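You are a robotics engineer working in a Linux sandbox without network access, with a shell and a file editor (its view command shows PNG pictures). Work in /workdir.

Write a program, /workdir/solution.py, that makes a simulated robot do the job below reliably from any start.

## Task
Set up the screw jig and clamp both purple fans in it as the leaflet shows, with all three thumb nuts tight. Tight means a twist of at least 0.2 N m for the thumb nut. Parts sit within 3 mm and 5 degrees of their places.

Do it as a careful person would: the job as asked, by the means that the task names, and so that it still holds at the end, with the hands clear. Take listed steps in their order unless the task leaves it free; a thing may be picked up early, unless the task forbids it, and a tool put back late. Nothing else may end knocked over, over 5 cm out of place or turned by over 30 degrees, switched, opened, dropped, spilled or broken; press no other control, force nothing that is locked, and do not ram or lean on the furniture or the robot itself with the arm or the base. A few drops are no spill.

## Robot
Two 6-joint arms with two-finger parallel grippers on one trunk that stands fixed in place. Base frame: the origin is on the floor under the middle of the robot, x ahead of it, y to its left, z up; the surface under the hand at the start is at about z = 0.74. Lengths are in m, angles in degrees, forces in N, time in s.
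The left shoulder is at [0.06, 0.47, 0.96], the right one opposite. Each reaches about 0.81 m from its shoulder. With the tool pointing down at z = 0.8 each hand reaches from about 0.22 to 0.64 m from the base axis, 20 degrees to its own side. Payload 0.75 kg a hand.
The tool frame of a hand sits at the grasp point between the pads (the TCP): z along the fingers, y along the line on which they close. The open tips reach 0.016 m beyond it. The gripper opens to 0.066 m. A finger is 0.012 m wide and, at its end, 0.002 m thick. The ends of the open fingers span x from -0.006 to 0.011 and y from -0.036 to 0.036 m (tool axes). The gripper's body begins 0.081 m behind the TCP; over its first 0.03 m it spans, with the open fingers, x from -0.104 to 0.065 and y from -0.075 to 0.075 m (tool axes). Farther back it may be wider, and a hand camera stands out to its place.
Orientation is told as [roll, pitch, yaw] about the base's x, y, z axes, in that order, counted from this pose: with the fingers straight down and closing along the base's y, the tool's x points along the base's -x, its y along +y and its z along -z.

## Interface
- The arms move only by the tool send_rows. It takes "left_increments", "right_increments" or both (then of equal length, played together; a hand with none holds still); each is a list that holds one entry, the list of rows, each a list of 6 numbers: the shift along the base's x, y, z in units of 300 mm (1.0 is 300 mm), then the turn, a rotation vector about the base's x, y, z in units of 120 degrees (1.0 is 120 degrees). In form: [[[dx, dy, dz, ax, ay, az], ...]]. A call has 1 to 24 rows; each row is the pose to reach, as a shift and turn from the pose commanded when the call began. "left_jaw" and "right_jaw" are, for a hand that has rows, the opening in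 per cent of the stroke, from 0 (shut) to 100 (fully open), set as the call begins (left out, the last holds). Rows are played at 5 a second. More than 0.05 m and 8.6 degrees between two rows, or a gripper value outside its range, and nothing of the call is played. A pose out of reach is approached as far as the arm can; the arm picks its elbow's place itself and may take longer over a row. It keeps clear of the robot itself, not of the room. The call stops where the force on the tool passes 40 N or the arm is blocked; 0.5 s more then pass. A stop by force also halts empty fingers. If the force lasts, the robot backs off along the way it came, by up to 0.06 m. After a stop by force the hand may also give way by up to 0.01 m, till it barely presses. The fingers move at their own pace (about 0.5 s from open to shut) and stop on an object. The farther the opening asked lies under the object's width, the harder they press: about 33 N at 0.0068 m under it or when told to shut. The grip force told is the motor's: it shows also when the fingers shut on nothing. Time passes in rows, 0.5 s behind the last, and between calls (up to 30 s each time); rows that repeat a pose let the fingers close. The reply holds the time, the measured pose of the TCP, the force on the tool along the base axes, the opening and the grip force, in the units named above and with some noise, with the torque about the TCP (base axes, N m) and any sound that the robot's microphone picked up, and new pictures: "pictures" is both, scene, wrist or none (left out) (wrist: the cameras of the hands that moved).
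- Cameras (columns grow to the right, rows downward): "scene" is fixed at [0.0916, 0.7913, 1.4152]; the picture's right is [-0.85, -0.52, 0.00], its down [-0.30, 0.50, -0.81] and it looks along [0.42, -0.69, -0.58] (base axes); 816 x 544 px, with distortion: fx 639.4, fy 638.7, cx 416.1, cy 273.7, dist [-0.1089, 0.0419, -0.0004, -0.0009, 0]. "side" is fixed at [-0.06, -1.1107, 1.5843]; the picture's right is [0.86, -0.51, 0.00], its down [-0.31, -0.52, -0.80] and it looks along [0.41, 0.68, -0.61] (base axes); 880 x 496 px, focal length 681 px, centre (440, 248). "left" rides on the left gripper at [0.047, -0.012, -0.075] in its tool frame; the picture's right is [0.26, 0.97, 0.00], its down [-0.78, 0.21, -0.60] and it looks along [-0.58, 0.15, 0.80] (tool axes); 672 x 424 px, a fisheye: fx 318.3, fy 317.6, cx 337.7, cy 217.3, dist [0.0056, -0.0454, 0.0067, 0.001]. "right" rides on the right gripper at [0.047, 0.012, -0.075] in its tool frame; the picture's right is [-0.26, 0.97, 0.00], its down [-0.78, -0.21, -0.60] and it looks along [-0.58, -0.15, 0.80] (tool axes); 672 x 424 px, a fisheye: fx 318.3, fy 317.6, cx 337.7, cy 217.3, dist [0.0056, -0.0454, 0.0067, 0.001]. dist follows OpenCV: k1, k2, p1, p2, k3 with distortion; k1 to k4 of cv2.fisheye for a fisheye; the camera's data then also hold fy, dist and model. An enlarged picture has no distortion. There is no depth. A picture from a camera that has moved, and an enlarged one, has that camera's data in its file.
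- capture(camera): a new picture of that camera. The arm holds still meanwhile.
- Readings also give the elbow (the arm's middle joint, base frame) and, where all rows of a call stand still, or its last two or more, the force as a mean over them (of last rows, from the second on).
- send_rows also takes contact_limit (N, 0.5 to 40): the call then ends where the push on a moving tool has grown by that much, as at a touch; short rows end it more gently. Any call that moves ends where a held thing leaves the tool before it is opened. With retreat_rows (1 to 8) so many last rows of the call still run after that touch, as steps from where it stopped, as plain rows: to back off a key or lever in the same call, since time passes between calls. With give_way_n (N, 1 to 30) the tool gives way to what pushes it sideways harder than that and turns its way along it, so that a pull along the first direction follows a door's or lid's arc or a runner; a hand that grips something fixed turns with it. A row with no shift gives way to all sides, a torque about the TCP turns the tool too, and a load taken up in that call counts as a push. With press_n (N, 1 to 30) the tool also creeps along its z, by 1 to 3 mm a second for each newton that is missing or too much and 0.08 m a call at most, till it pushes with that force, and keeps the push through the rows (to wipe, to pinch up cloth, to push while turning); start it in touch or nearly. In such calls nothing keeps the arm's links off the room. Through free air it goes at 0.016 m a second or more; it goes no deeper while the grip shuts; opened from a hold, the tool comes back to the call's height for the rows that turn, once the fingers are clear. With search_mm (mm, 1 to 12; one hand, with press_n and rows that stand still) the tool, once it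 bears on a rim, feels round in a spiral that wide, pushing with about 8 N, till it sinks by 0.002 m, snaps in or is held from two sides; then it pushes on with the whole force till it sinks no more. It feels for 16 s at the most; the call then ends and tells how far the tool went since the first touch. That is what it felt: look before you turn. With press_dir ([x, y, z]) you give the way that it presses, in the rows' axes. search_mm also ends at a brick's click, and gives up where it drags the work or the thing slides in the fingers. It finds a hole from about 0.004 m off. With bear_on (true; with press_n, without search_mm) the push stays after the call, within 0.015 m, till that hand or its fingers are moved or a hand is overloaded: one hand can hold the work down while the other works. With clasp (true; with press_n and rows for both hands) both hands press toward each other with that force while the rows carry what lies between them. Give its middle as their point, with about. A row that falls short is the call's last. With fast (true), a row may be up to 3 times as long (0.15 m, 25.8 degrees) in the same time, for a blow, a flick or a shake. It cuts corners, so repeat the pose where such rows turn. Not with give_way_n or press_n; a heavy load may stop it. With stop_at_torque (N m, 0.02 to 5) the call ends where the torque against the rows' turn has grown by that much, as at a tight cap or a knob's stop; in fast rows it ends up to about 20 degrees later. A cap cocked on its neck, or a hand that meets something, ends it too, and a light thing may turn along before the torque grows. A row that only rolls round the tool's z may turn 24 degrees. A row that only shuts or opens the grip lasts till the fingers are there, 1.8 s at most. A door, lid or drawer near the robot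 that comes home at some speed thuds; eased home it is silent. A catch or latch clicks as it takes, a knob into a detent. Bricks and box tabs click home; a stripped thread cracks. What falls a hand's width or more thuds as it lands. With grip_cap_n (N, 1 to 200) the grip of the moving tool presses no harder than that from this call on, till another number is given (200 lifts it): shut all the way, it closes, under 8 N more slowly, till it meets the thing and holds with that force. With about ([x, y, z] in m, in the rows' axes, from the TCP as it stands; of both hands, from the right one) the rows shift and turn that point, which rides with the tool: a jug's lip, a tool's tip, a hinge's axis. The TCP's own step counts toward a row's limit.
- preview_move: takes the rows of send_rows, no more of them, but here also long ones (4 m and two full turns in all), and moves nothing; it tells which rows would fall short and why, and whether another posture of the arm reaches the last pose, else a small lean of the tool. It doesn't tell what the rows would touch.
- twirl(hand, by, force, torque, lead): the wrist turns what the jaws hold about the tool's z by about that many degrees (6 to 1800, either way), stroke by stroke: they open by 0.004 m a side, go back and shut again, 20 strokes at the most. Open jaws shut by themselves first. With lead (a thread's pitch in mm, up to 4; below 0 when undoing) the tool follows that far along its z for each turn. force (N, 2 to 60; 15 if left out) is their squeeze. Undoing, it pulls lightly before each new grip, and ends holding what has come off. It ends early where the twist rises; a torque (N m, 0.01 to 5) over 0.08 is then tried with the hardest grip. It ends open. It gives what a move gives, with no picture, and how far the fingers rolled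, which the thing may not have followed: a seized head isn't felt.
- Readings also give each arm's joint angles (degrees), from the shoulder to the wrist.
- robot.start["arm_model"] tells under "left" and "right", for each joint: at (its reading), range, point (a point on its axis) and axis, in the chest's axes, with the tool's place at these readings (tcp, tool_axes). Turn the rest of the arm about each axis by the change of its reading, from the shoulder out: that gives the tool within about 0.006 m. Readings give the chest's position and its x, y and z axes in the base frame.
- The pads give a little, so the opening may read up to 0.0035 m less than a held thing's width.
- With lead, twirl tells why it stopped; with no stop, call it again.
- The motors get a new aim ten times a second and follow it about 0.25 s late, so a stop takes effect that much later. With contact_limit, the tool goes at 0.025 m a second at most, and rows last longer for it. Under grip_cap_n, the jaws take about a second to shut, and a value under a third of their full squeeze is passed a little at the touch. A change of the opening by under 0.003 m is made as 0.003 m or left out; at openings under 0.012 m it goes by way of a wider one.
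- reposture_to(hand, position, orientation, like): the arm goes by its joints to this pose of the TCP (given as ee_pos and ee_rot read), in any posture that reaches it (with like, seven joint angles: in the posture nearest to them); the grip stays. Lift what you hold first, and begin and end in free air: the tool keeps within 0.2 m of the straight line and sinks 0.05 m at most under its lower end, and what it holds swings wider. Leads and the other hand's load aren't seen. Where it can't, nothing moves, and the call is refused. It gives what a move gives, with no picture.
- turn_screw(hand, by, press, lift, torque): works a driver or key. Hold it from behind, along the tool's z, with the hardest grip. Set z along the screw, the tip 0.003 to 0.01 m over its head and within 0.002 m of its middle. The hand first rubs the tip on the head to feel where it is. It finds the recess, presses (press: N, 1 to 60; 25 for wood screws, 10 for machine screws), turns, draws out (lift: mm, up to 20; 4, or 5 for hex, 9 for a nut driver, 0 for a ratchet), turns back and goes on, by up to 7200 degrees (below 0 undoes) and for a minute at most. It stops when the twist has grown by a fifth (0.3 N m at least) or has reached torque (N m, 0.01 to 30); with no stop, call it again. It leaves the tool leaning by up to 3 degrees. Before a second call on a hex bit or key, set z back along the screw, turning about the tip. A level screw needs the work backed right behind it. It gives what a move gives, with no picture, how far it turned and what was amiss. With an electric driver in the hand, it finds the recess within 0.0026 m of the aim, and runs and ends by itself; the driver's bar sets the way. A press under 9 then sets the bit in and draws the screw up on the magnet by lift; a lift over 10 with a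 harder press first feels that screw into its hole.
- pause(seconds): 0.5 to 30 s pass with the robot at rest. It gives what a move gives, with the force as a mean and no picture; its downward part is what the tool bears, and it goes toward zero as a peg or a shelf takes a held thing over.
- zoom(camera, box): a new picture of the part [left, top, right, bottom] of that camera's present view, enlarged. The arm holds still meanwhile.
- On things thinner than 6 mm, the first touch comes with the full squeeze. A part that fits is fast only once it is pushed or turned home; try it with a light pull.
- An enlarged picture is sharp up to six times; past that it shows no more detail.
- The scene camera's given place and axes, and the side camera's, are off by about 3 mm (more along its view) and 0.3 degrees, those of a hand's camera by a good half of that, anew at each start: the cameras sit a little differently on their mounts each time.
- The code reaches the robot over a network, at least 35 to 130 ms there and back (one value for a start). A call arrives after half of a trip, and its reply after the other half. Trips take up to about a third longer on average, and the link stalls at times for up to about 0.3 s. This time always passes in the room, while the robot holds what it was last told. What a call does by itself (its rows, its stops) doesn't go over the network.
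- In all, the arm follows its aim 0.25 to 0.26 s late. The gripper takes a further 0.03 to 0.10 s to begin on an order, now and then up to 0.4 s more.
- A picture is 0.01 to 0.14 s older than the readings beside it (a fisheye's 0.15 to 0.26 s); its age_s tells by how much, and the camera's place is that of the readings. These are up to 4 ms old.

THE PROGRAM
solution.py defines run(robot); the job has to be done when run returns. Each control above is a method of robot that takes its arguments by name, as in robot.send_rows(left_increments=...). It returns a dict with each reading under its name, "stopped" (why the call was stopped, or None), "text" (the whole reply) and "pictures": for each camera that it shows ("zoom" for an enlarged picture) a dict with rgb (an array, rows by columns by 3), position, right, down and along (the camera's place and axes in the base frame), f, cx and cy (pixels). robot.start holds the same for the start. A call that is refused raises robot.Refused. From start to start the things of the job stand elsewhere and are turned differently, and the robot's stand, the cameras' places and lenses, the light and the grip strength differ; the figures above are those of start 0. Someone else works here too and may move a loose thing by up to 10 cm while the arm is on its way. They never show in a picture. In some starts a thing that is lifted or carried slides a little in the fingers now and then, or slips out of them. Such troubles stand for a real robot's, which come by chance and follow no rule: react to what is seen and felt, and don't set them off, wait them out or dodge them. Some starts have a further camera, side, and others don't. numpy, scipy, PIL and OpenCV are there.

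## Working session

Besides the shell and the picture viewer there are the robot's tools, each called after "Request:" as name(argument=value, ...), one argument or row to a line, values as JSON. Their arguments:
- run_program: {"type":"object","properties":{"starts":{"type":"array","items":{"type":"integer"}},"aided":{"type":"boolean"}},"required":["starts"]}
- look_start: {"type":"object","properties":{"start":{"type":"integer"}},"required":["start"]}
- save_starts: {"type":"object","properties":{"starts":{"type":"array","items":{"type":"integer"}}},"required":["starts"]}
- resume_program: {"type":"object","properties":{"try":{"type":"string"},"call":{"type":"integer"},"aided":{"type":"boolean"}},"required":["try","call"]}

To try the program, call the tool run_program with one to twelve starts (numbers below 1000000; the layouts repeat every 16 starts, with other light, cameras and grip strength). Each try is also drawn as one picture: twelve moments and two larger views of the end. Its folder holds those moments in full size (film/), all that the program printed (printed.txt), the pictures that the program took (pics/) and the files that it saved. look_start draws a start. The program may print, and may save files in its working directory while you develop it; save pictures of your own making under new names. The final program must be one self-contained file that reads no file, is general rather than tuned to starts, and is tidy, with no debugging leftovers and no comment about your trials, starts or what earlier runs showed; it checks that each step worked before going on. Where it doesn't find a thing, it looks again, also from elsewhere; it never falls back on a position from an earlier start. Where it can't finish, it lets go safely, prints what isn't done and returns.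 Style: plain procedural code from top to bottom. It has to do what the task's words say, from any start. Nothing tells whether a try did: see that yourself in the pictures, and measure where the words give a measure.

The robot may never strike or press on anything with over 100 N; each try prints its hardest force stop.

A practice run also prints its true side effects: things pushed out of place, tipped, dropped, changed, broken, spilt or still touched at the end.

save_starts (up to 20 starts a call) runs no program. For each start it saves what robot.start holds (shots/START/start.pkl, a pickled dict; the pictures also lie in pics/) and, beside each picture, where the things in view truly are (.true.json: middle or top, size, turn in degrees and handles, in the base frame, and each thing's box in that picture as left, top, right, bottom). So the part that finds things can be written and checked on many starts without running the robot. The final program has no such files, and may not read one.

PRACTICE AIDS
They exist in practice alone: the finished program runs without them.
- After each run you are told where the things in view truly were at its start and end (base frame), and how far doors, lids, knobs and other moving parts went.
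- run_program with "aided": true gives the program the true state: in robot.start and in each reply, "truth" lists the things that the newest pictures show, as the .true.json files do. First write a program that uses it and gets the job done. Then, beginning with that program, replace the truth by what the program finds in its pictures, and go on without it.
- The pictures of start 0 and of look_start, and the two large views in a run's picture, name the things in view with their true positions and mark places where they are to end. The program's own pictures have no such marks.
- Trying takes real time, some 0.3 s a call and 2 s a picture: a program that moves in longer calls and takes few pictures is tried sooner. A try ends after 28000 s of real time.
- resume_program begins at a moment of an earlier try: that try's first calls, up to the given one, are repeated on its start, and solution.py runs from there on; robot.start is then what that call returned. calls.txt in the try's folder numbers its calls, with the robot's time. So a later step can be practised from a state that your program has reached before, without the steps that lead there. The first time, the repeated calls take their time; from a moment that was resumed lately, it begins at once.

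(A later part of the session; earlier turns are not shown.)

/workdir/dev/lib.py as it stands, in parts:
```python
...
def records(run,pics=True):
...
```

Request:
run_program(
  starts=[35,36,37,38,39,40,41,42,43,44,45,46],
  aided=true,
)

```text
start 35: the program ran to its end; ended at 1966 s after 1141 calls; force stops 0; side effects: none; picture: runs/029_start35/film.png
truly, at the start (base frame, m): jig plate middle [0.56, -0.054, 0.781], turned -90.0 degrees; locating pin middle [0.411, 0.399, 0.76], turned 179.0 degrees; guide bush middle [0.477, 0.34, 0.75], turned -114.0 degrees; locating pin middle [0.479, 0.117, 0.76], turned -95.0 degrees; guide bush middle [0.393, 0.129, 0.75], turned 4.0 degrees; locating pin middle [0.355, 0.167, 0.76], turned 65.0 degrees; guide bush middle [0.471, 0.151, 0.75], turned 34.0 degrees; locating pin middle [0.391, 0.081, 0.76], turned -166.0 degrees; guide bush middle [0.476, 0.236, 0.75], turned -119.0 degrees; handle saddle middle [0.543, -0.3, 0.749], turned 171.0 degrees; purple hand fan middle [0.6, 0.185, 0.761], turned -90.0 degrees; spacer sleeve middle [0.392, -0.402, 0.756], turned -46.0 degrees; handle saddle middle [0.435, -0.312, 0.749], turned 24.0 degrees; purple hand fan middle [0.616, 0.353, 0.761], turned -62.0 degrees; spacer sleeve middle [0.544, -0.511, 0.756], turned -63.0 degrees; tail stop middle [0.615, -0.378, 0.75], turned -175.0 degrees
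truly, at the end (base frame, m): jig plate middle [0.555, -0.058, 0.781], turned -91.0 degrees; locating pin middle [0.65, 0.039, 0.766], turned -80.0 degrees; guide bush middle [0.496, 0.015, 0.801], turned -73.0 degrees; locating pin middle [0.648, -0.036, 0.766], turned -103.0 degrees; guide bush middle [0.492, -0.13, 0.801], turned 60.0 degrees; locating pin middle [0.647, -0.085, 0.766], turned 33.0 degrees; guide bush middle [0.493, -0.108, 0.801], turned 99.0 degrees; locating pin middle [0.645, -0.159, 0.766], turned 140.0 degrees; guide bush middle [0.495, -0.005, 0.801], turned -49.0 degrees; handle saddle middle [0.495, 0.005, 0.767], turned -91.0 degrees; purple hand fan middle [0.566, 0.003, 0.779], turned -91.0 degrees; spacer sleeve middle [0.491, -0.174, 0.774], turned -8.0 degrees; handle saddle middle [0.493, -0.119, 0.767], turned 89.0 degrees; purple hand fan middle [0.56, -0.121, 0.779], turned -91.0 degrees; spacer sleeve middle [0.497, 0.061, 0.774], turned -103.0 degrees; tail stop middle [0.459, -0.056, 0.768], turned -91.0 degrees
Done: both fans are clamped in the jig and all three thumb nuts are tight.

start 36: the program ran to its end; ended at 2068 s after 1267 calls; force stops 0; side effects: none; picture: runs/029_start36/film.png
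truly, at the start (base frame, m): jig plate middle [0.528, 0.007, 0.781], turned -5.0 degrees; locating pin middle [0.311, 0.442, 0.76], turned -170.0 degrees; guide bush middle [0.511, 0.44, 0.75], turned -151.0 degrees; locating pin middle [0.452, 0.34, 0.76], turned -75.0 degrees; guide bush middle [0.438, 0.434, 0.75], turned -167.0 degrees; locating pin middle [0.402, 0.173, 0.76], turned 78.0 degrees; guide bush middle [0.551, 0.464, 0.75], turned 43.0 degrees; locating pin middle [0.331, 0.073, 0.76], turned 49.0 degrees; guide bush middle [0.306, 0.287, 0.75], turned 27.0 degrees; handle saddle middle [0.313, -0.092, 0.749], turned -129.0 degrees; purple hand fan middle [0.546, 0.212, 0.761], turned -90.0 degrees; spacer sleeve middle [0.297, -0.192, 0.756], turned 19.0 degrees; handle saddle middle [0.585, -0.453, 0.749], turned 116.0 degrees; purple hand fan middle [0.619, 0.348, 0.761], turned -88.0 degrees; spacer sleeve middle [0.631, -0.16, 0.756], turned -147.0 degrees; tail stop middle [0.392, -0.318, 0.75], turned -1.0 degrees
truly, at the end (base frame, m): jig plate middle [0.52, 0.003, 0.781], turned -6.0 degrees; locating pin middle [0.431, 0.105, 0.766], turned 163.0 degrees; guide bush middle [0.586, -0.066, 0.801], turned -171.0 degrees; locating pin middle [0.505, 0.097, 0.766], turned -98.0 degrees; guide bush middle [0.566, -0.063, 0.801], turned 99.0 degrees; locating pin middle [0.554, 0.092, 0.766], turned -39.0 degrees; guide bush middle [0.463, -0.053, 0.801], turned -81.0 degrees; locating pin middle [0.629, 0.084, 0.766], turned -40.0 degrees; guide bush middle [0.442, -0.051, 0.801], turned -81.0 degrees; handle saddle middle [0.452, -0.052, 0.767], turned 174.0 degrees; purple hand fan middle [0.583, 0.004, 0.779], turned -6.0 degrees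; spacer sleeve middle [0.397, -0.046, 0.774], turned -3.0 degrees; handle saddle middle [0.576, -0.065, 0.767], turned 174.0 degrees; purple hand fan middle [0.459, 0.015, 0.779], turned -6.0 degrees; spacer sleeve middle [0.631, -0.071, 0.774], turned -177.0 degrees; tail stop middle [0.51, -0.093, 0.768], turned 174.0 degrees
Done: both fans are clamped in the jig and all three thumb nuts are tight.

start 37: the program ran to its end; ended at 1869 s after 1061 calls; force stops 0; side effects: none; picture: runs/029_start37/film.png
truly, at the start (base frame, m): jig plate middle [0.445, 0.15, 0.781], turned -90.0 degrees; locating pin middle [0.257, 0.47, 0.76], turned -25.0 degrees; guide bush middle [0.376, 0.352, 0.75], turned 176.0 degrees; locating pin middle [0.624, 0.3, 0.76], turned 25.0 degrees; guide bush middle [0.276, 0.29, 0.75], turned -126.0 degrees; locating pin middle [0.242, 0.504, 0.76], turned -71.0 degrees; guide bush middle [0.325, 0.573, 0.75], turned 106.0 degrees; locating pin middle [0.272, 0.237, 0.76], turned -53.0 degrees; guide bush middle [0.283, 0.1, 0.75], turned 122.0 degrees; handle saddle middle [0.273, -0.014, 0.749], turned 67.0 degrees; purple hand fan middle [0.522, 0.393, 0.761], turned -94.0 degrees; spacer sleeve middle [0.493, -0.193, 0.756], turned -165.0 degrees; handle saddle middle [0.283, -0.322, 0.749], turned -12.0 degrees; purple hand fan middle [0.471, 0.522, 0.761], turned -93.0 degrees; spacer sleeve middle [0.29, -0.094, 0.756], turned 66.0 degrees; tail stop middle [0.476, -0.238, 0.75], turned -6.0 degrees
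truly, at the end (base frame, m): jig plate middle [0.438, 0.155, 0.781], turned -92.0 degrees; locating pin middle [0.532, 0.176, 0.766], turned 122.0 degrees; guide bush middle [0.375, 0.106, 0.801], turned 138.0 degrees; locating pin middle [0.528, 0.052, 0.766], turned -13.0 degrees; guide bush middle [0.379, 0.209, 0.801], turned -119.0 degrees; locating pin middle [0.534, 0.251, 0.766], turned 122.0 degrees; guide bush middle [0.374, 0.085, 0.801], turned 37.0 degrees; locating pin middle [0.53, 0.127, 0.766], turned -81.0 degrees; guide bush middle [0.38, 0.23, 0.801], turned 125.0 degrees; handle saddle middle [0.379, 0.219, 0.767], turned 88.0 degrees; purple hand fan middle [0.445, 0.092, 0.779], turned -92.0 degrees; spacer sleeve middle [0.373, 0.039, 0.774], turned -143.0 degrees; handle saddle middle [0.375, 0.095, 0.767], turned -92.0 degrees; purple hand fan middle [0.449, 0.216, 0.779], turned -92.0 degrees; spacer sleeve middle [0.382, 0.275, 0.774], turned 66.0 degrees; tail stop middle [0.342, 0.159, 0.768], turned 88.0 degrees
Done: both fans are clamped in the jig and all three thumb nuts are tight.

start 38: the program ran to its end; ended at 1904 s after 1116 calls; force stops 0; side effects: none; picture: runs/029_start38/film.png
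truly, at the start (base frame, m): jig plate middle [0.545, -0.05, 0.781], turned -90.0 degrees; locating pin middle [0.395, -0.045, 0.76], turned -87.0 degrees; guide bush middle [0.35, 0.181, 0.75], turned -65.0 degrees; locating pin middle [0.358, 0.038, 0.76], turned 35.0 degrees; guide bush middle [0.484, 0.235, 0.75], turned -159.0 degrees; locating pin middle [0.365, -0.094, 0.76], turned 68.0 degrees; guide bush middle [0.394, 0.367, 0.75], turned -106.0 degrees; locating pin middle [0.471, 0.346, 0.76], turned 19.0 degrees; guide bush middle [0.359, -0.033, 0.75], turned -133.0 degrees; handle saddle middle [0.623, -0.517, 0.749], turned 43.0 degrees; purple hand fan middle [0.607, 0.178, 0.761], turned -88.0 degrees; spacer sleeve middle [0.444, -0.275, 0.756], turned 28.0 degrees; handle saddle middle [0.365, -0.163, 0.749], turned -130.0 degrees; purple hand fan middle [0.618, 0.316, 0.761], turned -84.0 degrees; spacer sleeve middle [0.625, -0.351, 0.756], turned -64.0 degrees; tail stop middle [0.526, -0.394, 0.75], turned 1.0 degrees
truly, at the end (base frame, m): jig plate middle [0.543, -0.05, 0.781], turned -90.0 degrees; locating pin middle [0.636, -0.074, 0.766], turned -11.0 degrees; guide bush middle [0.482, -0.101, 0.801], turned -15.0 degrees; locating pin middle [0.636, -0.149, 0.766], turned 12.0 degrees; guide bush middle [0.481, 0.001, 0.801], turned 106.0 degrees; locating pin middle [0.636, -0.025, 0.766], turned 155.0 degrees; guide bush middle [0.482, 0.023, 0.801], turned 151.0 degrees; locating pin middle [0.636, 0.05, 0.766], turned -120.0 degrees; guide bush middle [0.482, -0.122, 0.801], turned -149.0 degrees; handle saddle middle [0.482, 0.012, 0.767], turned 90.0 degrees; purple hand fan middle [0.549, -0.112, 0.779], turned -89.0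 degrees; spacer sleeve middle [0.482, -0.168, 0.774], turned 57.0 degrees; handle saddle middle [0.482, -0.112, 0.767], turned -90.0 degrees; purple hand fan middle [0.551, 0.012, 0.779], turned -90.0 degrees; spacer sleeve middle [0.482, 0.068, 0.774], turned -73.0 degrees; tail stop middle [0.447, -0.05, 0.768], turned 90.0 degrees
Done: both fans are clamped in the jig and all three thumb nuts are tight.

start 39: the program ran to its end; ended at 1754 s after 994 calls; force stops 0; side effects: none; picture: runs/029_start39/film.png
truly, at the start (base frame, m): jig plate middle [0.445, 0.05, 0.781], turned -90.0 degrees; locating pin middle [0.413, 0.402, 0.76], turned 63.0 degrees; guide bush middle [0.241, 0.291, 0.75], turned 55.0 degrees; locating pin middle [0.397, 0.503, 0.76], turned -166.0 degrees; guide bush middle [0.357, 0.228, 0.75], turned -44.0 degrees; locating pin middle [0.354, 0.478, 0.76], turned -45.0 degrees; guide bush middle [0.254, 0.363, 0.75], turned 2.0 degrees; locating pin middle [0.281, 0.193, 0.76], turned -7.0 degrees; guide bush middle [0.386, 0.349, 0.75], turned 41.0 degrees; handle saddle middle [0.292, -0.334, 0.749], turned 45.0 degrees; purple hand fan middle [0.518, 0.281, 0.761], turned -92.0 degrees; spacer sleeve middle [0.493, -0.293, 0.756], turned 14.0 degrees; handle saddle middle [0.286, -0.421, 0.749], turned 27.0 degrees; purple hand fan middle [0.554, 0.42, 0.761], turned -90.0 degrees; spacer sleeve middle [0.281, -0.252, 0.756], turned -116.0 degrees; tail stop middle [0.476, -0.404, 0.75], turned -150.0 degrees
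truly, at the end (base frame, m): jig plate middle [0.441, 0.053, 0.781], turned -88.0 degrees; locating pin middle [0.534, 0.03, 0.766], turned -51.0 degrees; guide bush middle [0.378, 0.123, 0.801], turned 175.0 degrees; locating pin middle [0.533, 0.079, 0.766], turned 13.0 degrees; guide bush middle [0.381, -0.022, 0.801], turned -74.0 degrees; locating pin middle [0.531, 0.155, 0.766], turned -119.0 degrees; guide bush middle [0.379, 0.102, 0.801], turned 136.0 degrees; locating pin middle [0.536, -0.044, 0.766], turned -35.0 degrees; guide bush middle [0.381, -0.001, 0.801], turned -32.0 degrees; handle saddle middle [0.378, 0.113, 0.767], turned -88.0 degrees; purple hand fan middle [0.449, -0.008, 0.779], turned -88.0 degrees; spacer sleeve middle [0.376, 0.169, 0.774], turned -34.0 degrees; handle saddle middle [0.381, -0.011, 0.767], turned 92.0 degrees; purple hand fan middle [0.448, 0.114, 0.779], turned -88.0 degrees; spacer sleeve middle [0.382, -0.067, 0.774], turned -103.0 degrees; tail stop middle [0.345, 0.05, 0.768], turned -89.0 degrees
Done: both fans are clamped in the jig and all three thumb nuts are tight.

start 40: the program ran to its end; ended at 1801 s after 1065 calls; force stops 0; side effects: none; picture: runs/029_start40/film.png
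truly, at the start (base frame, m): jig plate middle [0.482, -0.092, 0.781], turned 14.0 degrees; locating pin middle [0.446, 0.298, 0.76], turned 86.0 degrees; guide bush middle [0.426, 0.126, 0.75], turned 73.0 degrees; locating pin middle [0.3, 0.122, 0.76], turned 176.0 degrees; guide bush middle [0.329, 0.334, 0.75], turned 139.0 degrees; locating pin middle [0.718, 0.139, 0.76], turned 148.0 degrees; guide bush middle [0.456, 0.266, 0.75], turned -177.0 degrees; locating pin middle [0.432, 0.089, 0.76], turned 155.0 degrees; guide bush middle [0.529, 0.391, 0.75], turned -78.0 degrees; handle saddle middle [0.372, -0.346, 0.749], turned 90.0 degrees; purple hand fan middle [0.55, 0.135, 0.761], turned -90.0 degrees; spacer sleeve middle [0.641, -0.389, 0.756], turned -109.0 degrees; handle saddle middle [0.44, -0.477, 0.749], turned -19.0 degrees; purple hand fan middle [0.635, 0.282, 0.761], turned -105.0 degrees; spacer sleeve middle [0.384, -0.525, 0.756], turned 44.0 degrees; tail stop middle [0.724, -0.563, 0.75], turned 93.0 degrees
truly, at the end (base frame, m): jig plate middle [0.475, -0.104, 0.781], turned 9.0 degrees; locating pin middle [0.436, -0.016, 0.766], turned 72.0 degrees; guide bush middle [0.557, -0.152, 0.801], turned 50.0 degrees; locating pin middle [0.485, -0.008, 0.766], turned 178.0 degrees; guide bush middle [0.536, -0.156, 0.801], turned 84.0 degrees; locating pin middle [0.362, -0.028, 0.766], turned 44.0 degrees; guide bush middle [0.435, -0.172, 0.801], turned 84.0 degrees; locating pin middle [0.559, 0.003, 0.766], turned -132.0 degrees; guide bush middle [0.414, -0.176, 0.801], turned 161.0 degrees; handle saddle middle [0.424, -0.174, 0.767], turned 9.0 degrees; purple hand fan middle [0.534, -0.086, 0.779], turned 9.0 degrees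; spacer sleeve middle [0.602, -0.146, 0.774], turned -63.0 degrees; handle saddle middle [0.546, -0.154, 0.767], turned 9.0 degrees; purple hand fan middle [0.413, -0.105, 0.779], turned 9.0 degrees; spacer sleeve middle [0.369, -0.183, 0.774], turned 90.0 degrees; tail stop middle [0.491, -0.199, 0.768], turned -171.0 degrees
Done: both fans are clamped in the jig and all three thumb nuts are tight.

start 41: the program ran to its end; ended at 1782 s after 1048 calls; force stops 0; side effects: none; picture: runs/029_start41/film.png
truly, at the start (base frame, m): jig plate middle [0.495, 0.05, 0.781], turned -90.0 degrees; locating pin middle [0.51, 0.473, 0.76], turned 146.0 degrees; guide bush middle [0.39, 0.235, 0.75], turned 48.0 degrees; locating pin middle [0.316, 0.467, 0.76], turned 176.0 degrees; guide bush middle [0.473, 0.381, 0.75], turned 20.0 degrees; locating pin middle [0.668, 0.162, 0.76], turned 124.0 degrees; guide bush middle [0.335, 0.52, 0.75], turned -64.0 degrees; locating pin middle [0.332, 0.111, 0.76], turned -106.0 degrees; guide bush middle [0.653, 0.124, 0.75], turned -36.0 degrees; handle saddle middle [0.321, -0.086, 0.749], turned -51.0 degrees; purple hand fan middle [0.524, 0.284, 0.761], turned -87.0 degrees; spacer sleeve middle [0.384, -0.325, 0.756], turned -142.0 degrees; handle saddle middle [0.371, -0.232, 0.749], turned -96.0 degrees; purple hand fan middle [0.635, 0.432, 0.761], turned -91.0 degrees; spacer sleeve middle [0.37, -0.381, 0.756], turned 149.0 degrees; tail stop middle [0.631, -0.294, 0.75], turned 177.0 degrees
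truly, at the end (base frame, m): jig plate middle [0.485, 0.059, 0.781], turned -87.0 degrees; locating pin middle [0.576, 0.088, 0.766], turned 3.0 degrees; guide bush middle [0.426, 0.004, 0.801], turned 53.0 degrees; locating pin middle [0.572, 0.163, 0.766], turned 47.0 degrees; guide bush middle [0.427, -0.017, 0.801], turned -42.0 degrees; locating pin middle [0.579, 0.039, 0.766], turned 109.0 degrees; guide bush middle [0.421, 0.107, 0.801], turned -130.0 degrees; locating pin middle [0.583, -0.036, 0.766], turned -121.0 degrees; guide bush middle [0.42, 0.128, 0.801], turned -102.0 degrees; handle saddle middle [0.421, 0.117, 0.767], turned -87.0 degrees; purple hand fan middle [0.497, -0.004, 0.779], turned -87.0 degrees; spacer sleeve middle [0.418, 0.173, 0.774], turned -83.0 degrees; handle saddle middle [0.427, -0.007, 0.767], turned -87.0 degrees; purple hand fan middle [0.489, 0.121, 0.779], turned -87.0 degrees; spacer sleeve middle [0.43, -0.062, 0.774], turned -121.0 degrees; tail stop middle [0.389, 0.054, 0.768], turned -87.0 degrees
Done: both fans are clamped in the jig and all three thumb nuts are tight.

start 42: the program ran to its end; ended at 1951 s after 1115 calls; force stops 0; side effects: none; picture: runs/029_start42/film.png
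truly, at the start (base frame, m): jig plate middle [0.395, 0.0, 0.781], turned -90.0 degrees; locating pin middle [0.327, 0.235, 0.76], turned -138.0 degrees; guide bush middle [0.281, 0.439, 0.75], turned -45.0 degrees; locating pin middle [0.196, 0.235, 0.76], turned 51.0 degrees; guide bush middle [0.242, 0.171, 0.75], turned -139.0 degrees; locating pin middle [0.236, 0.424, 0.76], turned 8.0 degrees; guide bush middle [0.224, 0.114, 0.75], turned 106.0 degrees; locating pin middle [0.279, 0.477, 0.76], turned -147.0 degrees; guide bush middle [0.228, 0.05, 0.75], turned 174.0 degrees; handle saddle middle [0.212, -0.022, 0.749], turned 175.0 degrees; purple hand fan middle [0.448, 0.234, 0.761], turned -90.0 degrees; spacer sleeve middle [0.238, -0.075, 0.756], turned 26.0 degrees; handle saddle middle [0.318, -0.525, 0.749], turned -17.0 degrees; purple hand fan middle [0.448, 0.366, 0.761], turned -75.0 degrees; spacer sleeve middle [0.558, -0.108, 0.756], turned -147.0 degrees; tail stop middle [0.357, -0.342, 0.75], turned -21.0 degrees
truly, at the end (base frame, m): jig plate middle [0.393, -0.002, 0.781], turned -90.0 degrees; locating pin middle [0.485, -0.103, 0.766], turned 101.0 degrees; guide bush middle [0.332, 0.049, 0.801], turned -105.0 degrees; locating pin middle [0.487, 0.097, 0.766], turned 123.0 degrees; guide bush middle [0.331, -0.053, 0.801], turned 48.0 degrees; locating pin middle [0.486, 0.022, 0.766], turned 97.0 degrees; guide bush middle [0.332, 0.07, 0.801], turned -106.0 degrees; locating pin middle [0.485, -0.028, 0.766], turned 56.0 degrees; guide bush middle [0.331, -0.074, 0.801], turned 38.0 degrees; handle saddle middle [0.333, 0.06, 0.767], turned -90.0 degrees; purple hand fan middle [0.4, -0.065, 0.779], turned -91.0 degrees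; spacer sleeve middle [0.333, 0.116, 0.774], turned 120.0 degrees; handle saddle middle [0.332, -0.064, 0.767], turned 89.0 degrees; purple hand fan middle [0.402, 0.06, 0.779], turned -90.0 degrees; spacer sleeve middle [0.331, -0.12, 0.774], turned -140.0 degrees; tail stop middle [0.297, -0.001, 0.768], turned 89.0 degrees
Done: both fans are clamped in the jig and all three thumb nuts are tight.

start 43: the program ran to its end; ended at 2116 s after 1196 calls; force stops 0; side effects: none; picture: runs/029_start43/film.png
truly, at the start (base frame, m): jig plate middle [0.469, 0.069, 0.781], turned -179.0 degrees; locating pin middle [0.237, 0.212, 0.76], turned 33.0 degrees; guide bush middle [0.355, 0.273, 0.75], turned 37.0 degrees; locating pin middle [0.407, 0.257, 0.76], turned -75.0 degrees; guide bush middle [0.572, 0.248, 0.75], turned -137.0 degrees; locating pin middle [0.311, 0.282, 0.76], turned -27.0 degrees; guide bush middle [0.439, 0.227, 0.75], turned 78.0 degrees; locating pin middle [0.531, 0.225, 0.76], turned -126.0 degrees; guide bush middle [0.25, 0.405, 0.75], turned -157.0 degrees; handle saddle middle [0.267, 0.003, 0.749], turned 167.0 degrees; purple hand fan middle [0.512, 0.344, 0.761], turned -87.0 degrees; spacer sleeve middle [0.362, -0.208, 0.756], turned 49.0 degrees; handle saddle middle [0.287, -0.291, 0.749], turned 106.0 degrees; purple hand fan middle [0.475, 0.496, 0.761], turned -73.0 degrees; spacer sleeve middle [0.333, -0.364, 0.756], turned 115.0 degrees; tail stop middle [0.473, -0.262, 0.75], turned 151.0 degrees
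truly, at the end (base frame, m): jig plate middle [0.46, 0.077, 0.781], turned -177.0 degrees; locating pin middle [0.365, -0.02, 0.766], turned 146.0 degrees; guide bush middle [0.406, 0.136, 0.801], turned 21.0 degrees; locating pin middle [0.489, -0.014, 0.766], turned 171.0 degrees; guide bush middle [0.53, 0.142, 0.801], turned -159.0 degrees; locating pin middle [0.44, -0.016, 0.766], turned -121.0 degrees; guide bush middle [0.509, 0.141, 0.801], turned 84.0 degrees; locating pin middle [0.564, -0.01, 0.766], turned 130.0 degrees; guide bush middle [0.385, 0.136, 0.801], turned -32.0 degrees; handle saddle middle [0.52, 0.141, 0.767], turned 3.0 degrees; purple hand fan middle [0.523, 0.073, 0.779], turned -177.0 degrees; spacer sleeve middle [0.34, 0.133, 0.774], turned -27.0 degrees; handle saddle middle [0.396, 0.136, 0.767], turned -177.0 degrees; purple hand fan middle [0.4, 0.067, 0.779], turned -177.0 degrees; spacer sleeve middle [0.576, 0.144, 0.774], turned 150.0 degrees; tail stop middle [0.456, 0.174, 0.768], turned 3.0 degrees
Done: both fans are clamped in the jig and all three thumb nuts are tight.

start 44: the program ran to its end; ended at 1698 s after 968 calls; force stops 0; side effects: none; picture: runs/029_start44/film.png
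truly, at the start (base frame, m): jig plate middle [0.445, 0.05, 0.781], turned -90.0 degrees; locating pin middle [0.294, 0.125, 0.76], turned 35.0 degrees; guide bush middle [0.266, 0.52, 0.75], turned -86.0 degrees; locating pin middle [0.265, 0.215, 0.76], turned -46.0 degrees; guide bush middle [0.33, 0.246, 0.75], turned 87.0 degrees; locating pin middle [0.332, 0.535, 0.76], turned -83.0 degrees; guide bush middle [0.386, 0.233, 0.75], turned 26.0 degrees; locating pin middle [0.599, 0.029, 0.76], turned -19.0 degrees; guide bush middle [0.274, -0.017, 0.75], turned 151.0 degrees; handle saddle middle [0.438, -0.222, 0.749], turned 164.0 degrees; purple hand fan middle [0.514, 0.293, 0.761], turned -96.0 degrees; spacer sleeve middle [0.287, -0.42, 0.756], turned 67.0 degrees; handle saddle middle [0.326, -0.159, 0.749], turned 17.0 degrees; purple hand fan middle [0.477, 0.411, 0.761], turned -90.0 degrees; spacer sleeve middle [0.515, -0.367, 0.756], turned 86.0 degrees; tail stop middle [0.585, -0.249, 0.75], turned -170.0 degrees
truly, at the end (base frame, m): jig plate middle [0.442, 0.051, 0.781], turned -90.0 degrees; locating pin middle [0.535, -0.048, 0.766], turned 11.0 degrees; guide bush middle [0.381, 0.123, 0.801], turned -168.0 degrees; locating pin middle [0.535, 0.027, 0.766], turned 56.0 degrees; guide bush middle [0.381, 0.102, 0.801], turned 132.0 degrees; locating pin middle [0.535, 0.076, 0.766], turned -53.0 degrees; guide bush middle [0.381, -0.001, 0.801], turned 11.0 degrees; locating pin middle [0.534, 0.151, 0.766], turned -79.0 degrees; guide bush middle [0.381, -0.021, 0.801], turned 136.0 degrees; handle saddle middle [0.381, 0.113, 0.767], turned -90.0 degrees; purple hand fan middle [0.451, -0.011, 0.779], turned -90.0 degrees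; spacer sleeve middle [0.381, -0.067, 0.774], turned 104.0 degrees; handle saddle middle [0.381, -0.011, 0.767], turned 90.0 degrees; purple hand fan middle [0.45, 0.113, 0.779], turned -90.0 degrees; spacer sleeve middle [0.38, 0.169, 0.774], turned -108.0 degrees; tail stop middle [0.346, 0.051, 0.768], turned -90.0 degrees
Done: both fans are clamped in the jig and all three thumb nuts are tight.

start 45: the program ran to its end; ended at 1822 s after 1067 calls; force stops 0; side effects: none; picture: runs/029_start45/film.png
truly, at the start (base frame, m): jig plate middle [0.495, 0.1, 0.781], turned -90.0 degrees; locating pin middle [0.548, 0.548, 0.76], turned 137.0 degrees; guide bush middle [0.444, 0.555, 0.75], turned -79.0 degrees; locating pin middle [0.428, 0.504, 0.76], turned -45.0 degrees; guide bush middle [0.366, 0.602, 0.75], turned -149.0 degrees; locating pin middle [0.515, 0.545, 0.76], turned 66.0 degrees; guide bush middle [0.331, 0.264, 0.75], turned -30.0 degrees; locating pin middle [0.375, 0.275, 0.76], turned -134.0 degrees; guide bush middle [0.337, 0.066, 0.75], turned -68.0 degrees; handle saddle middle [0.325, -0.002, 0.749], turned 58.0 degrees; purple hand fan middle [0.551, 0.323, 0.761], turned -96.0 degrees; spacer sleeve middle [0.403, -0.305, 0.756], turned 158.0 degrees; handle saddle middle [0.396, -0.179, 0.749], turned 51.0 degrees; purple hand fan middle [0.55, 0.46, 0.761], turned -90.0 degrees; spacer sleeve middle [0.354, -0.389, 0.756], turned 40.0 degrees; tail stop middle [0.514, -0.251, 0.75], turned -4.0 degrees
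truly, at the end (base frame, m): jig plate middle [0.492, 0.102, 0.781], turned -89.0 degrees; locating pin middle [0.586, 0.003, 0.766], turned -169.0 degrees; guide bush middle [0.43, 0.153, 0.801], turned -136.0 degrees; locating pin middle [0.584, 0.127, 0.766], turned -11.0 degrees; guide bush middle [0.431, 0.05, 0.801], turned 132.0 degrees; locating pin middle [0.585, 0.079, 0.766], turned 108.0 degrees; guide bush middle [0.43, 0.174, 0.801], turned -56.0 degrees; guide bush middle [0.431, 0.029, 0.801], turned -62.0 degrees; handle saddle middle [0.43, 0.163, 0.767], turned 91.0 degrees; purple hand fan middle [0.501, 0.039, 0.779], turned -89.0 degrees; spacer sleeve middle [0.429, 0.219, 0.774], turned -159.0 degrees; handle saddle middle [0.431, 0.039, 0.767], turned 91.0 degrees; purple hand fan middle [0.499, 0.163, 0.779], turned -89.0 degrees; spacer sleeve middle [0.432, -0.017, 0.774], turned 123.0 degrees; tail stop middle [0.396, 0.1, 0.768], turned 91.0 degrees; guide bridge middle [0.43, 0.101, 0.795], turned 91.0 degrees
Done: both fans are clamped in the jig and all three thumb nuts are tight.

start 46: the program ran to its end; ended at 1845 s after 1115 calls; force stops 0; side effects: none; picture: runs/029_start46/film.png
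truly, at the start (base frame, m): jig plate middle [0.545, 0.05, 0.781], turned -90.0 degrees; locating pin middle [0.746, 0.358, 0.76], turned 93.0 degrees; guide bush middle [0.415, 0.465, 0.75], turned 130.0 degrees; locating pin middle [0.382, 0.215, 0.76], turned 173.0 degrees; guide bush middle [0.382, 0.541, 0.75], turned 153.0 degrees; locating pin middle [0.472, 0.263, 0.76], turned -77.0 degrees; guide bush middle [0.727, 0.205, 0.75], turned 124.0 degrees; locating pin middle [0.37, 0.493, 0.76], turned 144.0 degrees; handle saddle middle [0.378, -0.135, 0.749], turned -176.0 degrees; purple hand fan middle [0.602, 0.299, 0.761], turned -90.0 degrees; spacer sleeve middle [0.409, -0.311, 0.756], turned 166.0 degrees; handle saddle middle [0.616, -0.462, 0.749], turned -67.0 degrees; purple hand fan middle [0.6, 0.41, 0.761], turned -90.0 degrees; spacer sleeve middle [0.38, -0.268, 0.756], turned 143.0 degrees; tail stop middle [0.486, -0.435, 0.75], turned 165.0 degrees; guide bridge middle [0.56, -0.164, 0.745], turned 5.0 degrees
truly, at the end (base frame, m): jig plate middle [0.543, 0.051, 0.781], turned -89.0 degrees; locating pin middle [0.634, 0.152, 0.766], turned 61.0 degrees; guide bush middle [0.481, -0.001, 0.801], turned 170.0 degrees; locating pin middle [0.636, -0.047, 0.766], turned 79.0 degrees; guide bush middle [0.481, 0.102, 0.801], turned 109.0 degrees; locating pin middle [0.635, 0.028, 0.766], turned 25.0 degrees; guide bush middle [0.481, 0.123, 0.801], turned 30.0 degrees; locating pin middle [0.635, 0.077, 0.766], turned -146.0 degrees; guide bush middle [0.482, -0.022, 0.801], turned -60.0 degrees; handle saddle middle [0.48, 0.112, 0.767], turned -89.0 degrees; purple hand fan middle [0.55, -0.012, 0.779], turned -90.0 degrees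; spacer sleeve middle [0.48, 0.168, 0.774], turned -142.0 degrees; handle saddle middle [0.482, -0.012, 0.767], turned 90.0 degrees; purple hand fan middle [0.55, 0.113, 0.779], turned -89.0 degrees; spacer sleeve middle [0.482, -0.068, 0.774], turned 159.0 degrees; tail stop middle [0.446, 0.05, 0.768], turned 91.0 degrees
Done: both fans are clamped in the jig and all three thumb nuts are tight.
```

```bash
cd /workdir; python3 dev/sum.py 029 brief | cut -c1-260; cat dev/q5.py; python3 dev/q5.py 029 | cut -c1-220
```

```text
029_start35 [1141 1966] real 4370.79 cpu 125.58 MB 209 | 120:pinL50[held0.94/1mm/4d] 170:saddR10[held0.95/3mm/5d] 216:fanL45>w5 246:fanR45w2[check0.86/2.1] 274:fanL40w2[held0.69/0mm/0d] 330:sleeR0[held0.68/0mm/0d] 380:bushR40w4 477:clamR55w2[way-13]
029_start36 [1267 2068] real 4987.49 cpu 143.73 MB 210 | 218:fanL0>[held0.61/1mm/0d, held0.62/0mm/0d, held0.63/0mm/0d, loc0.64] 241:fanR19[check0.78/2.2] 264:fanL0[loc0.65, held0.62/2mm/1d, held0.62/4mm/3d, held0.63/0mm/1d, nothome, FAILED while holding 35.4, 
029_start37 [1061 1869] real 3694.08 cpu 159.22 MB 207 | 173:saddR30[seek, seek, seek] 282:sleeL20w6 440:bushL0[seek, seek, seek, seek, seek, seek, seek, seek, seek, seek, seek, seek, seek, seek, seek, seek, seek]
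029_start38 [1116 1904] real 4302.81 cpu 112.94 MB 205 | 95:pinR50w2[nothome, held0.95/5mm/3d, nothome, held0.94/5mm/4d] 162:saddR30[loc0.07] 258:fanR40w4 313:sleeR40w10 489:clamR50w13[way-16, nothome, nothome] 751:tigh[NOTE nut again]
029_start39 [994 1754] real 3550.19 cpu 114.05 MB 211 | 218:fanL20[check0.72/3.2, check0.71/3.6, check0.68/2.6] 339:bridR20w4
029_start40 [1065 1801] real 3939.22 cpu 132.45 MB 205 | 50:pinL40w4 183:tailR45[held0.88/5mm/1d] 299:sleeR30[loc0.00] 361:bridR10w4 580:nutR20[held0.64/0mm/0d, held0.66/1mm/1d] 600:nutR0w1[held0.66/1mm/1d]
029_start41 [1048 1782] real 3584.34 cpu 122.58 MB 210 | 78:pinL40w4[nothome] 135:pinL20w4 224:fanL30[check0.76/2.0] 322:sleeR10[loc0.00] 489:clamL45w3[held0.98/2mm/5d, nothome] 576:nutR10[held0.67/0mm/0d, held0.67/0mm/1d]
029_start42 [1115 1951] real 4139.56 cpu 137.83 MB 210 | 77:pinL30w2[held0.00/0mm/0d] 125:pinL20w1[loc0.62, held0.85/3mm/5d] 193:tailR0w4 218:fanL20[check0.78/2.1] 296:sleeR20[loc0.00] 300:sleeR10w7 355:bridR10[loc0.69] 358:bridR10w5[seek, nothome, nothome] 43
029_start43 [1196 2116] real 4841.98 cpu 134.09 MB 210 | 56:pinL40w3[held0.98/2mm/4d] 81:pinL30[held0.70/7mm/10d, nothome, held0.99/7mm/10d] 113:pinL30w5[held0.97/2mm/4d] 143:pinL10w1[held0.60/3mm/3d, nothome, held0.72/3mm/5d] 176:saddL10w4 225:saddL0w7[nothom
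029_start44 [968 1698] real 3419.62 cpu 114.41 MB 210 | 82:pinL30w2[held0.00/0mm/0d] 108:pinL30w5 217:tailR10w3[seek] 356:bridR20w5 545:nutR0w1[held0.68/0mm/0d, held0.67/0mm/1d]
029_start45 [1067 1822] real 4003.67 cpu 130.43 MB 204 | 117:pinL20w1[check0.60/0.4] 205:fanL20w1[loc0.69] 506:nutR10>[held0.65/0mm/1d]
029_start46 [1115 1845] real 3758.67 cpu 133.52 MB 208 | 73:pinR45w3[held0.95/2mm/5d] 255:fanL45[held0.69/2mm/1d, check0.77/2.1] 361:sleeR10w4 395:bridR40[seek]
exec(open('/workdir/dev/sv.py').read())
import re
for run in sorted(glob.glob('runs/%s_*'%sys.argv[1])):
    R=records(run[5:],False); L=open(run+'/log.txt').read().split('\n'); out=[]
    for l in L:
        if 'MARK tighten' in l: out.append([None,[],[]])
        elif ' arc ' in l: out[-1][0]=l.split('arc ')[1]; h=l.split()[3]
        elif ' stroke ' in l:
            v=[float(x) for x in re.findall(r'-?\d+\.?\d*',l)]; out[-1][1].append(v[6]); out[-1][2].append(R[int(v[0])][2][h+'_gripper_force'])
    print(run[5:],' | '.join('%s F%.0f n%d top %s'%(o[0],np.median(o[2]),len(o[1]),np.sort(o[1])[::-1][:4].astype(int)) for o in out))
029_start35 right 14 50.0 F25 n52 top [37 37 36 35] | left 27 30.0 F25 n46 top [53 38 33 33] | right 41 0.0 F25 n32 top [43 34 30 21]
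029_start36 left 23 35.0 F32 n31 top [49 44 42 31] | right 12 50.0 F32 n61 top [41 41 39 39] | right 41 0.0 F32 n31 top [40 39 39 26]
029_start37 left 41 0.0 F33 n30 top [48 32 31 25] | left 41 0.0 F33 n26 top [47 46 34 22] | left 41 0.0 F33 n31 top [53 51 49 23]
029_start38 left 29 30.0 F33 n25 top [42 32 31 16] | right 14 45.0 F33 n49 top [46 42 41 22] | right 41 0.0 F33 n21 top [46 32 29 26]
029_start39 left 41 0.0 F33 n19 top [54 52 36 19] | left 25 30.0 F33 n33 top [61 34 32 30] | right 41 0.0 F33 n41 top [60 36 31 23]
029_start40 right 19 45.0 F33 n44 top [54 52 35 28] | right 27 30.0 F33 n32 top [46 36 33 25] | right 41 0.0 F33 n26 top [56 54 42 19]
029_start41 left 41 0.0 F33 n26 top [47 46 41 19] | left 20 45.0 F33 n37 top [61 35 33 30] | right 41 0.0 F33 n38 top [42 40 37 14]
029_start42 left 41 0.0 F27 n18 top [40 36 35 19] | right 24 30.0 F27 n35 top [50 45 37 32] | right 41 0.0 F27 n43 top [34 30 28 15]
029_start43 left 23 35.0 F29 n43 top [48 42 39 23] | left 41 0.0 F29 n38 top [36 35 30 14] | left 25 30.0 F29 n37 top [44 38 37 17]
029_start44 left 41 0.0 F33 n15 top [50 44 28 26] | left 24 30.0 F33 n30 top [56 35 31 19] | right 41 0.0 F33 n30 top [54 48 47 26]
029_start45 left 41 0.0 F33 n30 top [42 41 29 26] | left 23 30.0 F33 n38 top [43 38 36 23] | right 28 30.0 F33 n40 top [45 44 36 27]
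029_start46 left 41 0.0 F33 n18 top [47 42 31 10] | left 14 45.0 F33 n57 top [36 34 33 16] | right 29 30.0 F33 n34 top [44 40 36 23]
```

```bash
cd /workdir; ls runs/029_start35 | grep -v snap_ | head; ls runs/029_start35/film | head -30; grep -n ' nut \| stroke\|arc' runs/029_start35/log.txt | tail -14 | cut -c1-260
```

```text
calls.txt
film
film.png
log.txt
pics
printed.txt
rec.pkl
solution.py
00_0s.png
01_54s.png
02_122s.png
03_202s.png
04_313s.png
05_486s.png
06_667s.png
07_915s.png
08_1136s.png
09_1400s.png
10_1635s.png
11_1966s.png
843:[1106 1905]   stroke 40 26.7 [16. 10.  6.] [-1.6  0.9  8.6] [-0.1 -0.2  1.1  0.4  1.1  0.1]
845:[1111 1917]   nut 0.69 124 [-0.6 -0.2 -0.7] 42.26 []
847:[1114 1921]   stroke 3 26.5 [-11.   3.  11.] [  3.9   2.8 -12.6] [ 0.5 -0.   0.  -0.3  0.2 -0.5]
848:[1115 1922]   stroke 6 26.5 [ 12. -33.   7.] [-2.6 -2.2 -0.6] [ 0.2 -0.1  0.3 -0.4  0.2 -0.6]
849:[1116 1924]   stroke 9 26.5 [ 11. -31.   8.] [-3.5 -3.1  0.2] [ 0.4 -0.2 -0.1 -0.6  0.4 -0.5]
850:[1117 1925]   stroke 12 26.5 [-7. 27.  8.] [2.1 0.4 1.7] [ 0.4 -0.2  0.2 -0.7  0.6 -0.4]
851:[1118 1927]   stroke 15 26.5 [-8.  7.  9.] [ 0.   0.  -0.4] [ 0.4 -0.  -0.2 -0.9  0.8 -0.5]
852:[1119 1928]   stroke 18 26.5 [-13. -15.   6.] [-3.7 -1.8  0.1] [ 0.2 -0.1  0.2 -0.8  1.  -0.7]
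853:[1120 1930]   stroke 21 26.5 [-19.   3.  21.] [-0.8  0.4  2.8] [ 0.5 -0.3  0.2 -0.7  1.1 -1.1]
854:[1121 1931]   stroke 24 27.0 [ 7. -1. 30.] [-0.8 -0.4  2.4] [ 0.2 -0.2  0.3 -0.6  1.4 -1.4]
856:[1125 1939]   nut 0.67 122 [-0.5 -0.3 -0.4] 41.86 []
859:[1129 1947]   stroke 3 26.5 [ 1. 11. 43.] [-5.9 -4.4  0.7] [ 0.1 -0.3 -0.2  0.1  0.2 -1.8]
862:[1132 1950]   nut 0.73 127 [0.1 0.1 0.4] 42.31 []
866:[1137 1958]   stroke 3 26.5 [-4. 17. 34.] [-3.4 -3.8  0.5] [-0.   0.  -0.1 -0.   0.3 -1.8]
```

View /workdir/runs/029_start36/film.png

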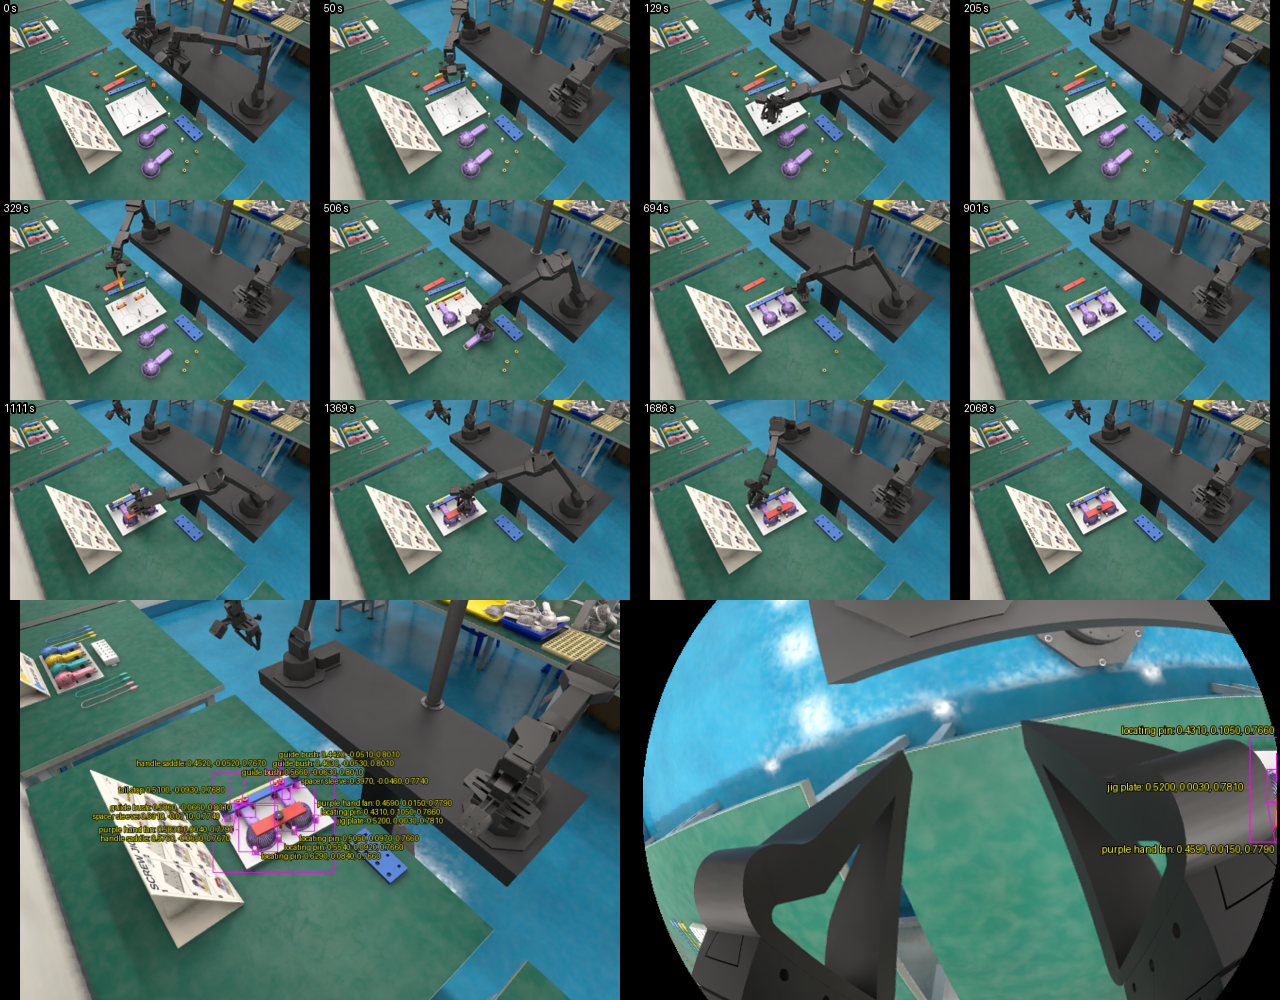

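```bash
cd /workdir; for r in runs/029_*; do echo $r $(grep ' nut 0' $r/log.txt | grep -vc '\[\]$') $(grep -c ' nut 0' $r/log.txt); done; grep ' nut 0\| stroke\|arc' runs/029_start44/log.txt | head -30 | cut -c1-230
```

```text
runs/029_start35 3 71
runs/029_start36 3 72
runs/029_start37 3 39
runs/029_start38 3 61
runs/029_start39 3 45
runs/029_start40 3 54
runs/029_start41 3 48
runs/029_start42 3 47
runs/029_start43 3 53
runs/029_start44 3 45
runs/029_start45 3 50
runs/029_start46 3 61
[524 834]   check nut 0.88 149 0.35 0.93
[545 866]   check nut 0.92 146 0.29 0.92
[565 894]   check nut 0.82 125 0.93 0.91
[565 894]   arc left 41 0.0
[569 904]   nut 0.81 114 [-0.7 -0.2  0. ] 50.0 []
[574 917]   stroke 40 26.6 [1. 2. 6.] [ 4.6 -4.8 -7.5] [-0.5  0.2  1.  -0.5 -1.5 -0.3]
[579 929]   nut 0.68 123 [-0.7 -0.3 -0.3] 49.67 []
[584 941]   stroke 40 26.6 [18. 20.  1.] [ 6.7 -7.3 -0.7] [-0.9 -0.1  1.  -0.6 -1.3 -0.3]
[589 952]   nut 0.72 128 [-0.7 -0.6 -0.9] 48.75 []
[594 964]   stroke 40 26.6 [19. 14.  4.] [ 6.2 -5.8  0.5] [-0.8 -0.5  0.7 -0.6 -1.2 -0.5]
[599 975]   nut 0.74 129 [-0.7 -0.4 -0.9] 47.85 []
[604 987]   stroke 40 26.6 [21. 12.  3.] [ 2.6 -1.4  0.2] [-0.4 -0.1  1.  -0.7 -1.3 -0.2]
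[609 998]   nut 0.67 121 [-0.8 -0.4 -0.9] 46.96 []
[614 1011]   stroke 40 26.3 [23. 16.  4.] [ 5.2 -5.  -0.5] [-0.9 -0.1  0.8 -0.5 -1.4 -0.6]
[619 1022]   nut 0.7 128 [-1.  -0.4 -0.5] 46.46 []
[624 1034]   stroke 40 26.3 [-27.  13.   4.] [ 4.7 -4.3  0.5] [-0.7 -0.4  0.5 -0.5 -1.3 -0.1]
[629 1045]   nut 0.72 127 [-0.9 -0.5 -1.1] 45.34 []
[634 1057]   stroke 40 26.3 [17.  0. -1.] [ 5.2 -3.6 -0.2] [-0.8 -0.6  0.9 -0.6 -1.2  0.2]
[639 1068]   nut 0.69 125 [-0.9 -0.5 -0.6] 44.7 []
[644 1081]   stroke 40 26.3 [-6.  7.  7.] [ 3.6 -2.8  0.1] [-0.9 -0.4  0.9 -0.8 -1.2 -0.7]
[649 1092]   nut 0.68 121 [-0.8 -0.4 -0.7] 43.98 []
[653 1102]   stroke 36 26.3 [-10.  13.   6.] [ 5.5 -4.2  0. ] [-0.2 -0.6  0.5 -0.1 -1.6 -0.3]
[657 1112]   nut 0.66 121 [-0.9 -0.5 -1. ] 43.02 []
[660 1116]   stroke 3 26.3 [21. 23.  9.] [ 0.  -0.5 -2.3] [ 0.2 -0.2 -0.  -0.   0.1 -0.8]
[661 1117]   stroke 6 26.3 [17. 10. 24.] [-0.1  0.3 -1.4] [ 0.4 -0.3 -0.3  0.3  0.2 -1.4]
[662 1119]   stroke 9 26.3 [19. 12. 50.] [-4.   2.9  1.8] [ 0.4 -0.5 -0.   0.9 -0.3 -2.4]
[665 1123]   nut 0.66 120 [-1.1 -0.3 -0.2] 42.85 []
[669 1130]   stroke 3 26.3 [  8. -15.  28.] [-4.8  2.6  0.3] [-0.8 -0.  -0.   0.2 -0.4 -1.3]
[672 1133]   nut 0.74 134 [-1.7  0.1 -0.7] 42.13 []
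[677 1139]   stroke 3 26.3 [ -9. -11.  26.] [-5.2  5.3  0.8] [ 0.  -0.1 -0.1  0.2 -0.2 -0.9]
```

```bash
cd /workdir; cat dev/sv.py | head -30; cat > dev/r1.py <<'E'
exec(open('/workdir/dev/sv.py').read())
for run in sorted(glob.glob('runs/%s_*'%sys.argv[1]))[:12]:
    R=records(run[5:],False)
    first=min(int(l[1:].split()[0]) for l in open(run+'/log.txt') if 'MARK tighten' in l)
    hits=[(i,[(np.round(t['centre'],4).tolist(),t['yaw']) for t in d.get('truth',[]) if 'nut' in t['name']]) for i,(n,kw,d) in enumerate(R) if i>first]
    hits=[h for h in hits if h[1]]
    print(run[5:],len(R),len(hits),hits[-2:])
E
python3 dev/r1.py 029 | cut -c1-300
```

```text
exec(open('/workdir/dev/lib.py').read())
NAMES={'locating pin':'pin','guide bush':'bush','handle saddle':'saddle','purple hand fan':'fan','spacer sleeve':'sleeve','tail stop':'tail stop'}
def load_state(W,A):
    WORLD.update(W); WORLD.setdefault('false',[])
    for k in HANDS:
        g=ARMS[k].get('gains',np.ones(3)); ARMS[k].clear(); ARMS[k].update(A[k]); ARMS[k].setdefault('gains',g)
def survey_views(run,R=None):
    R=R or records(run,False); W,A,n,clock=pickle.load(open(sorted(glob.glob(f'runs/{run}/snap_*'))[0],'rb')); views=[]
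    for k in HANDS: ARMS[k].clear()
    for i in range(1,n+1):
        if 'left_joint angles' in R[i][2]: last=R[i][2]
        if R[i][0]=='capture':
            h=R[i][1]['camera']; p=dict(R[i][2]['pictures'][h]); p['raw']=cv2.imdecode(p['rgb'],1)
            views.append(dict(p,owner=h,joints=read_joints(h,last),gap=1000*last[h+'_grip_width'],n=i))
    load_state(W,A)
    for h in HANDS: balance_white(h,[placed(v) for v in views if v['owner']==h][:6])
    return R,[placed(v) for v in views]
def state_view(R,i):
    h=R[i][1]['camera']; p=dict(R[i][2]['pictures'][h]); p['rgb']=cv2.imdecode(p['rgb'],1)
    load_state(*R[i][2]['state']); take_readings(R[i][2]); return view_of(h,p)
029_start35 1142 0 []
029_start36 1268 0 []
029_start37 1062 0 []
029_start38 1117 0 []
029_start39 995 0 []
029_start40 1066 0 []
029_start41 1049 0 []
029_start42 1116 0 []
029_start43 1197 0 []
029_start44 969 0 []
029_start45 1068 0 []
029_start46 1116 0 []
```

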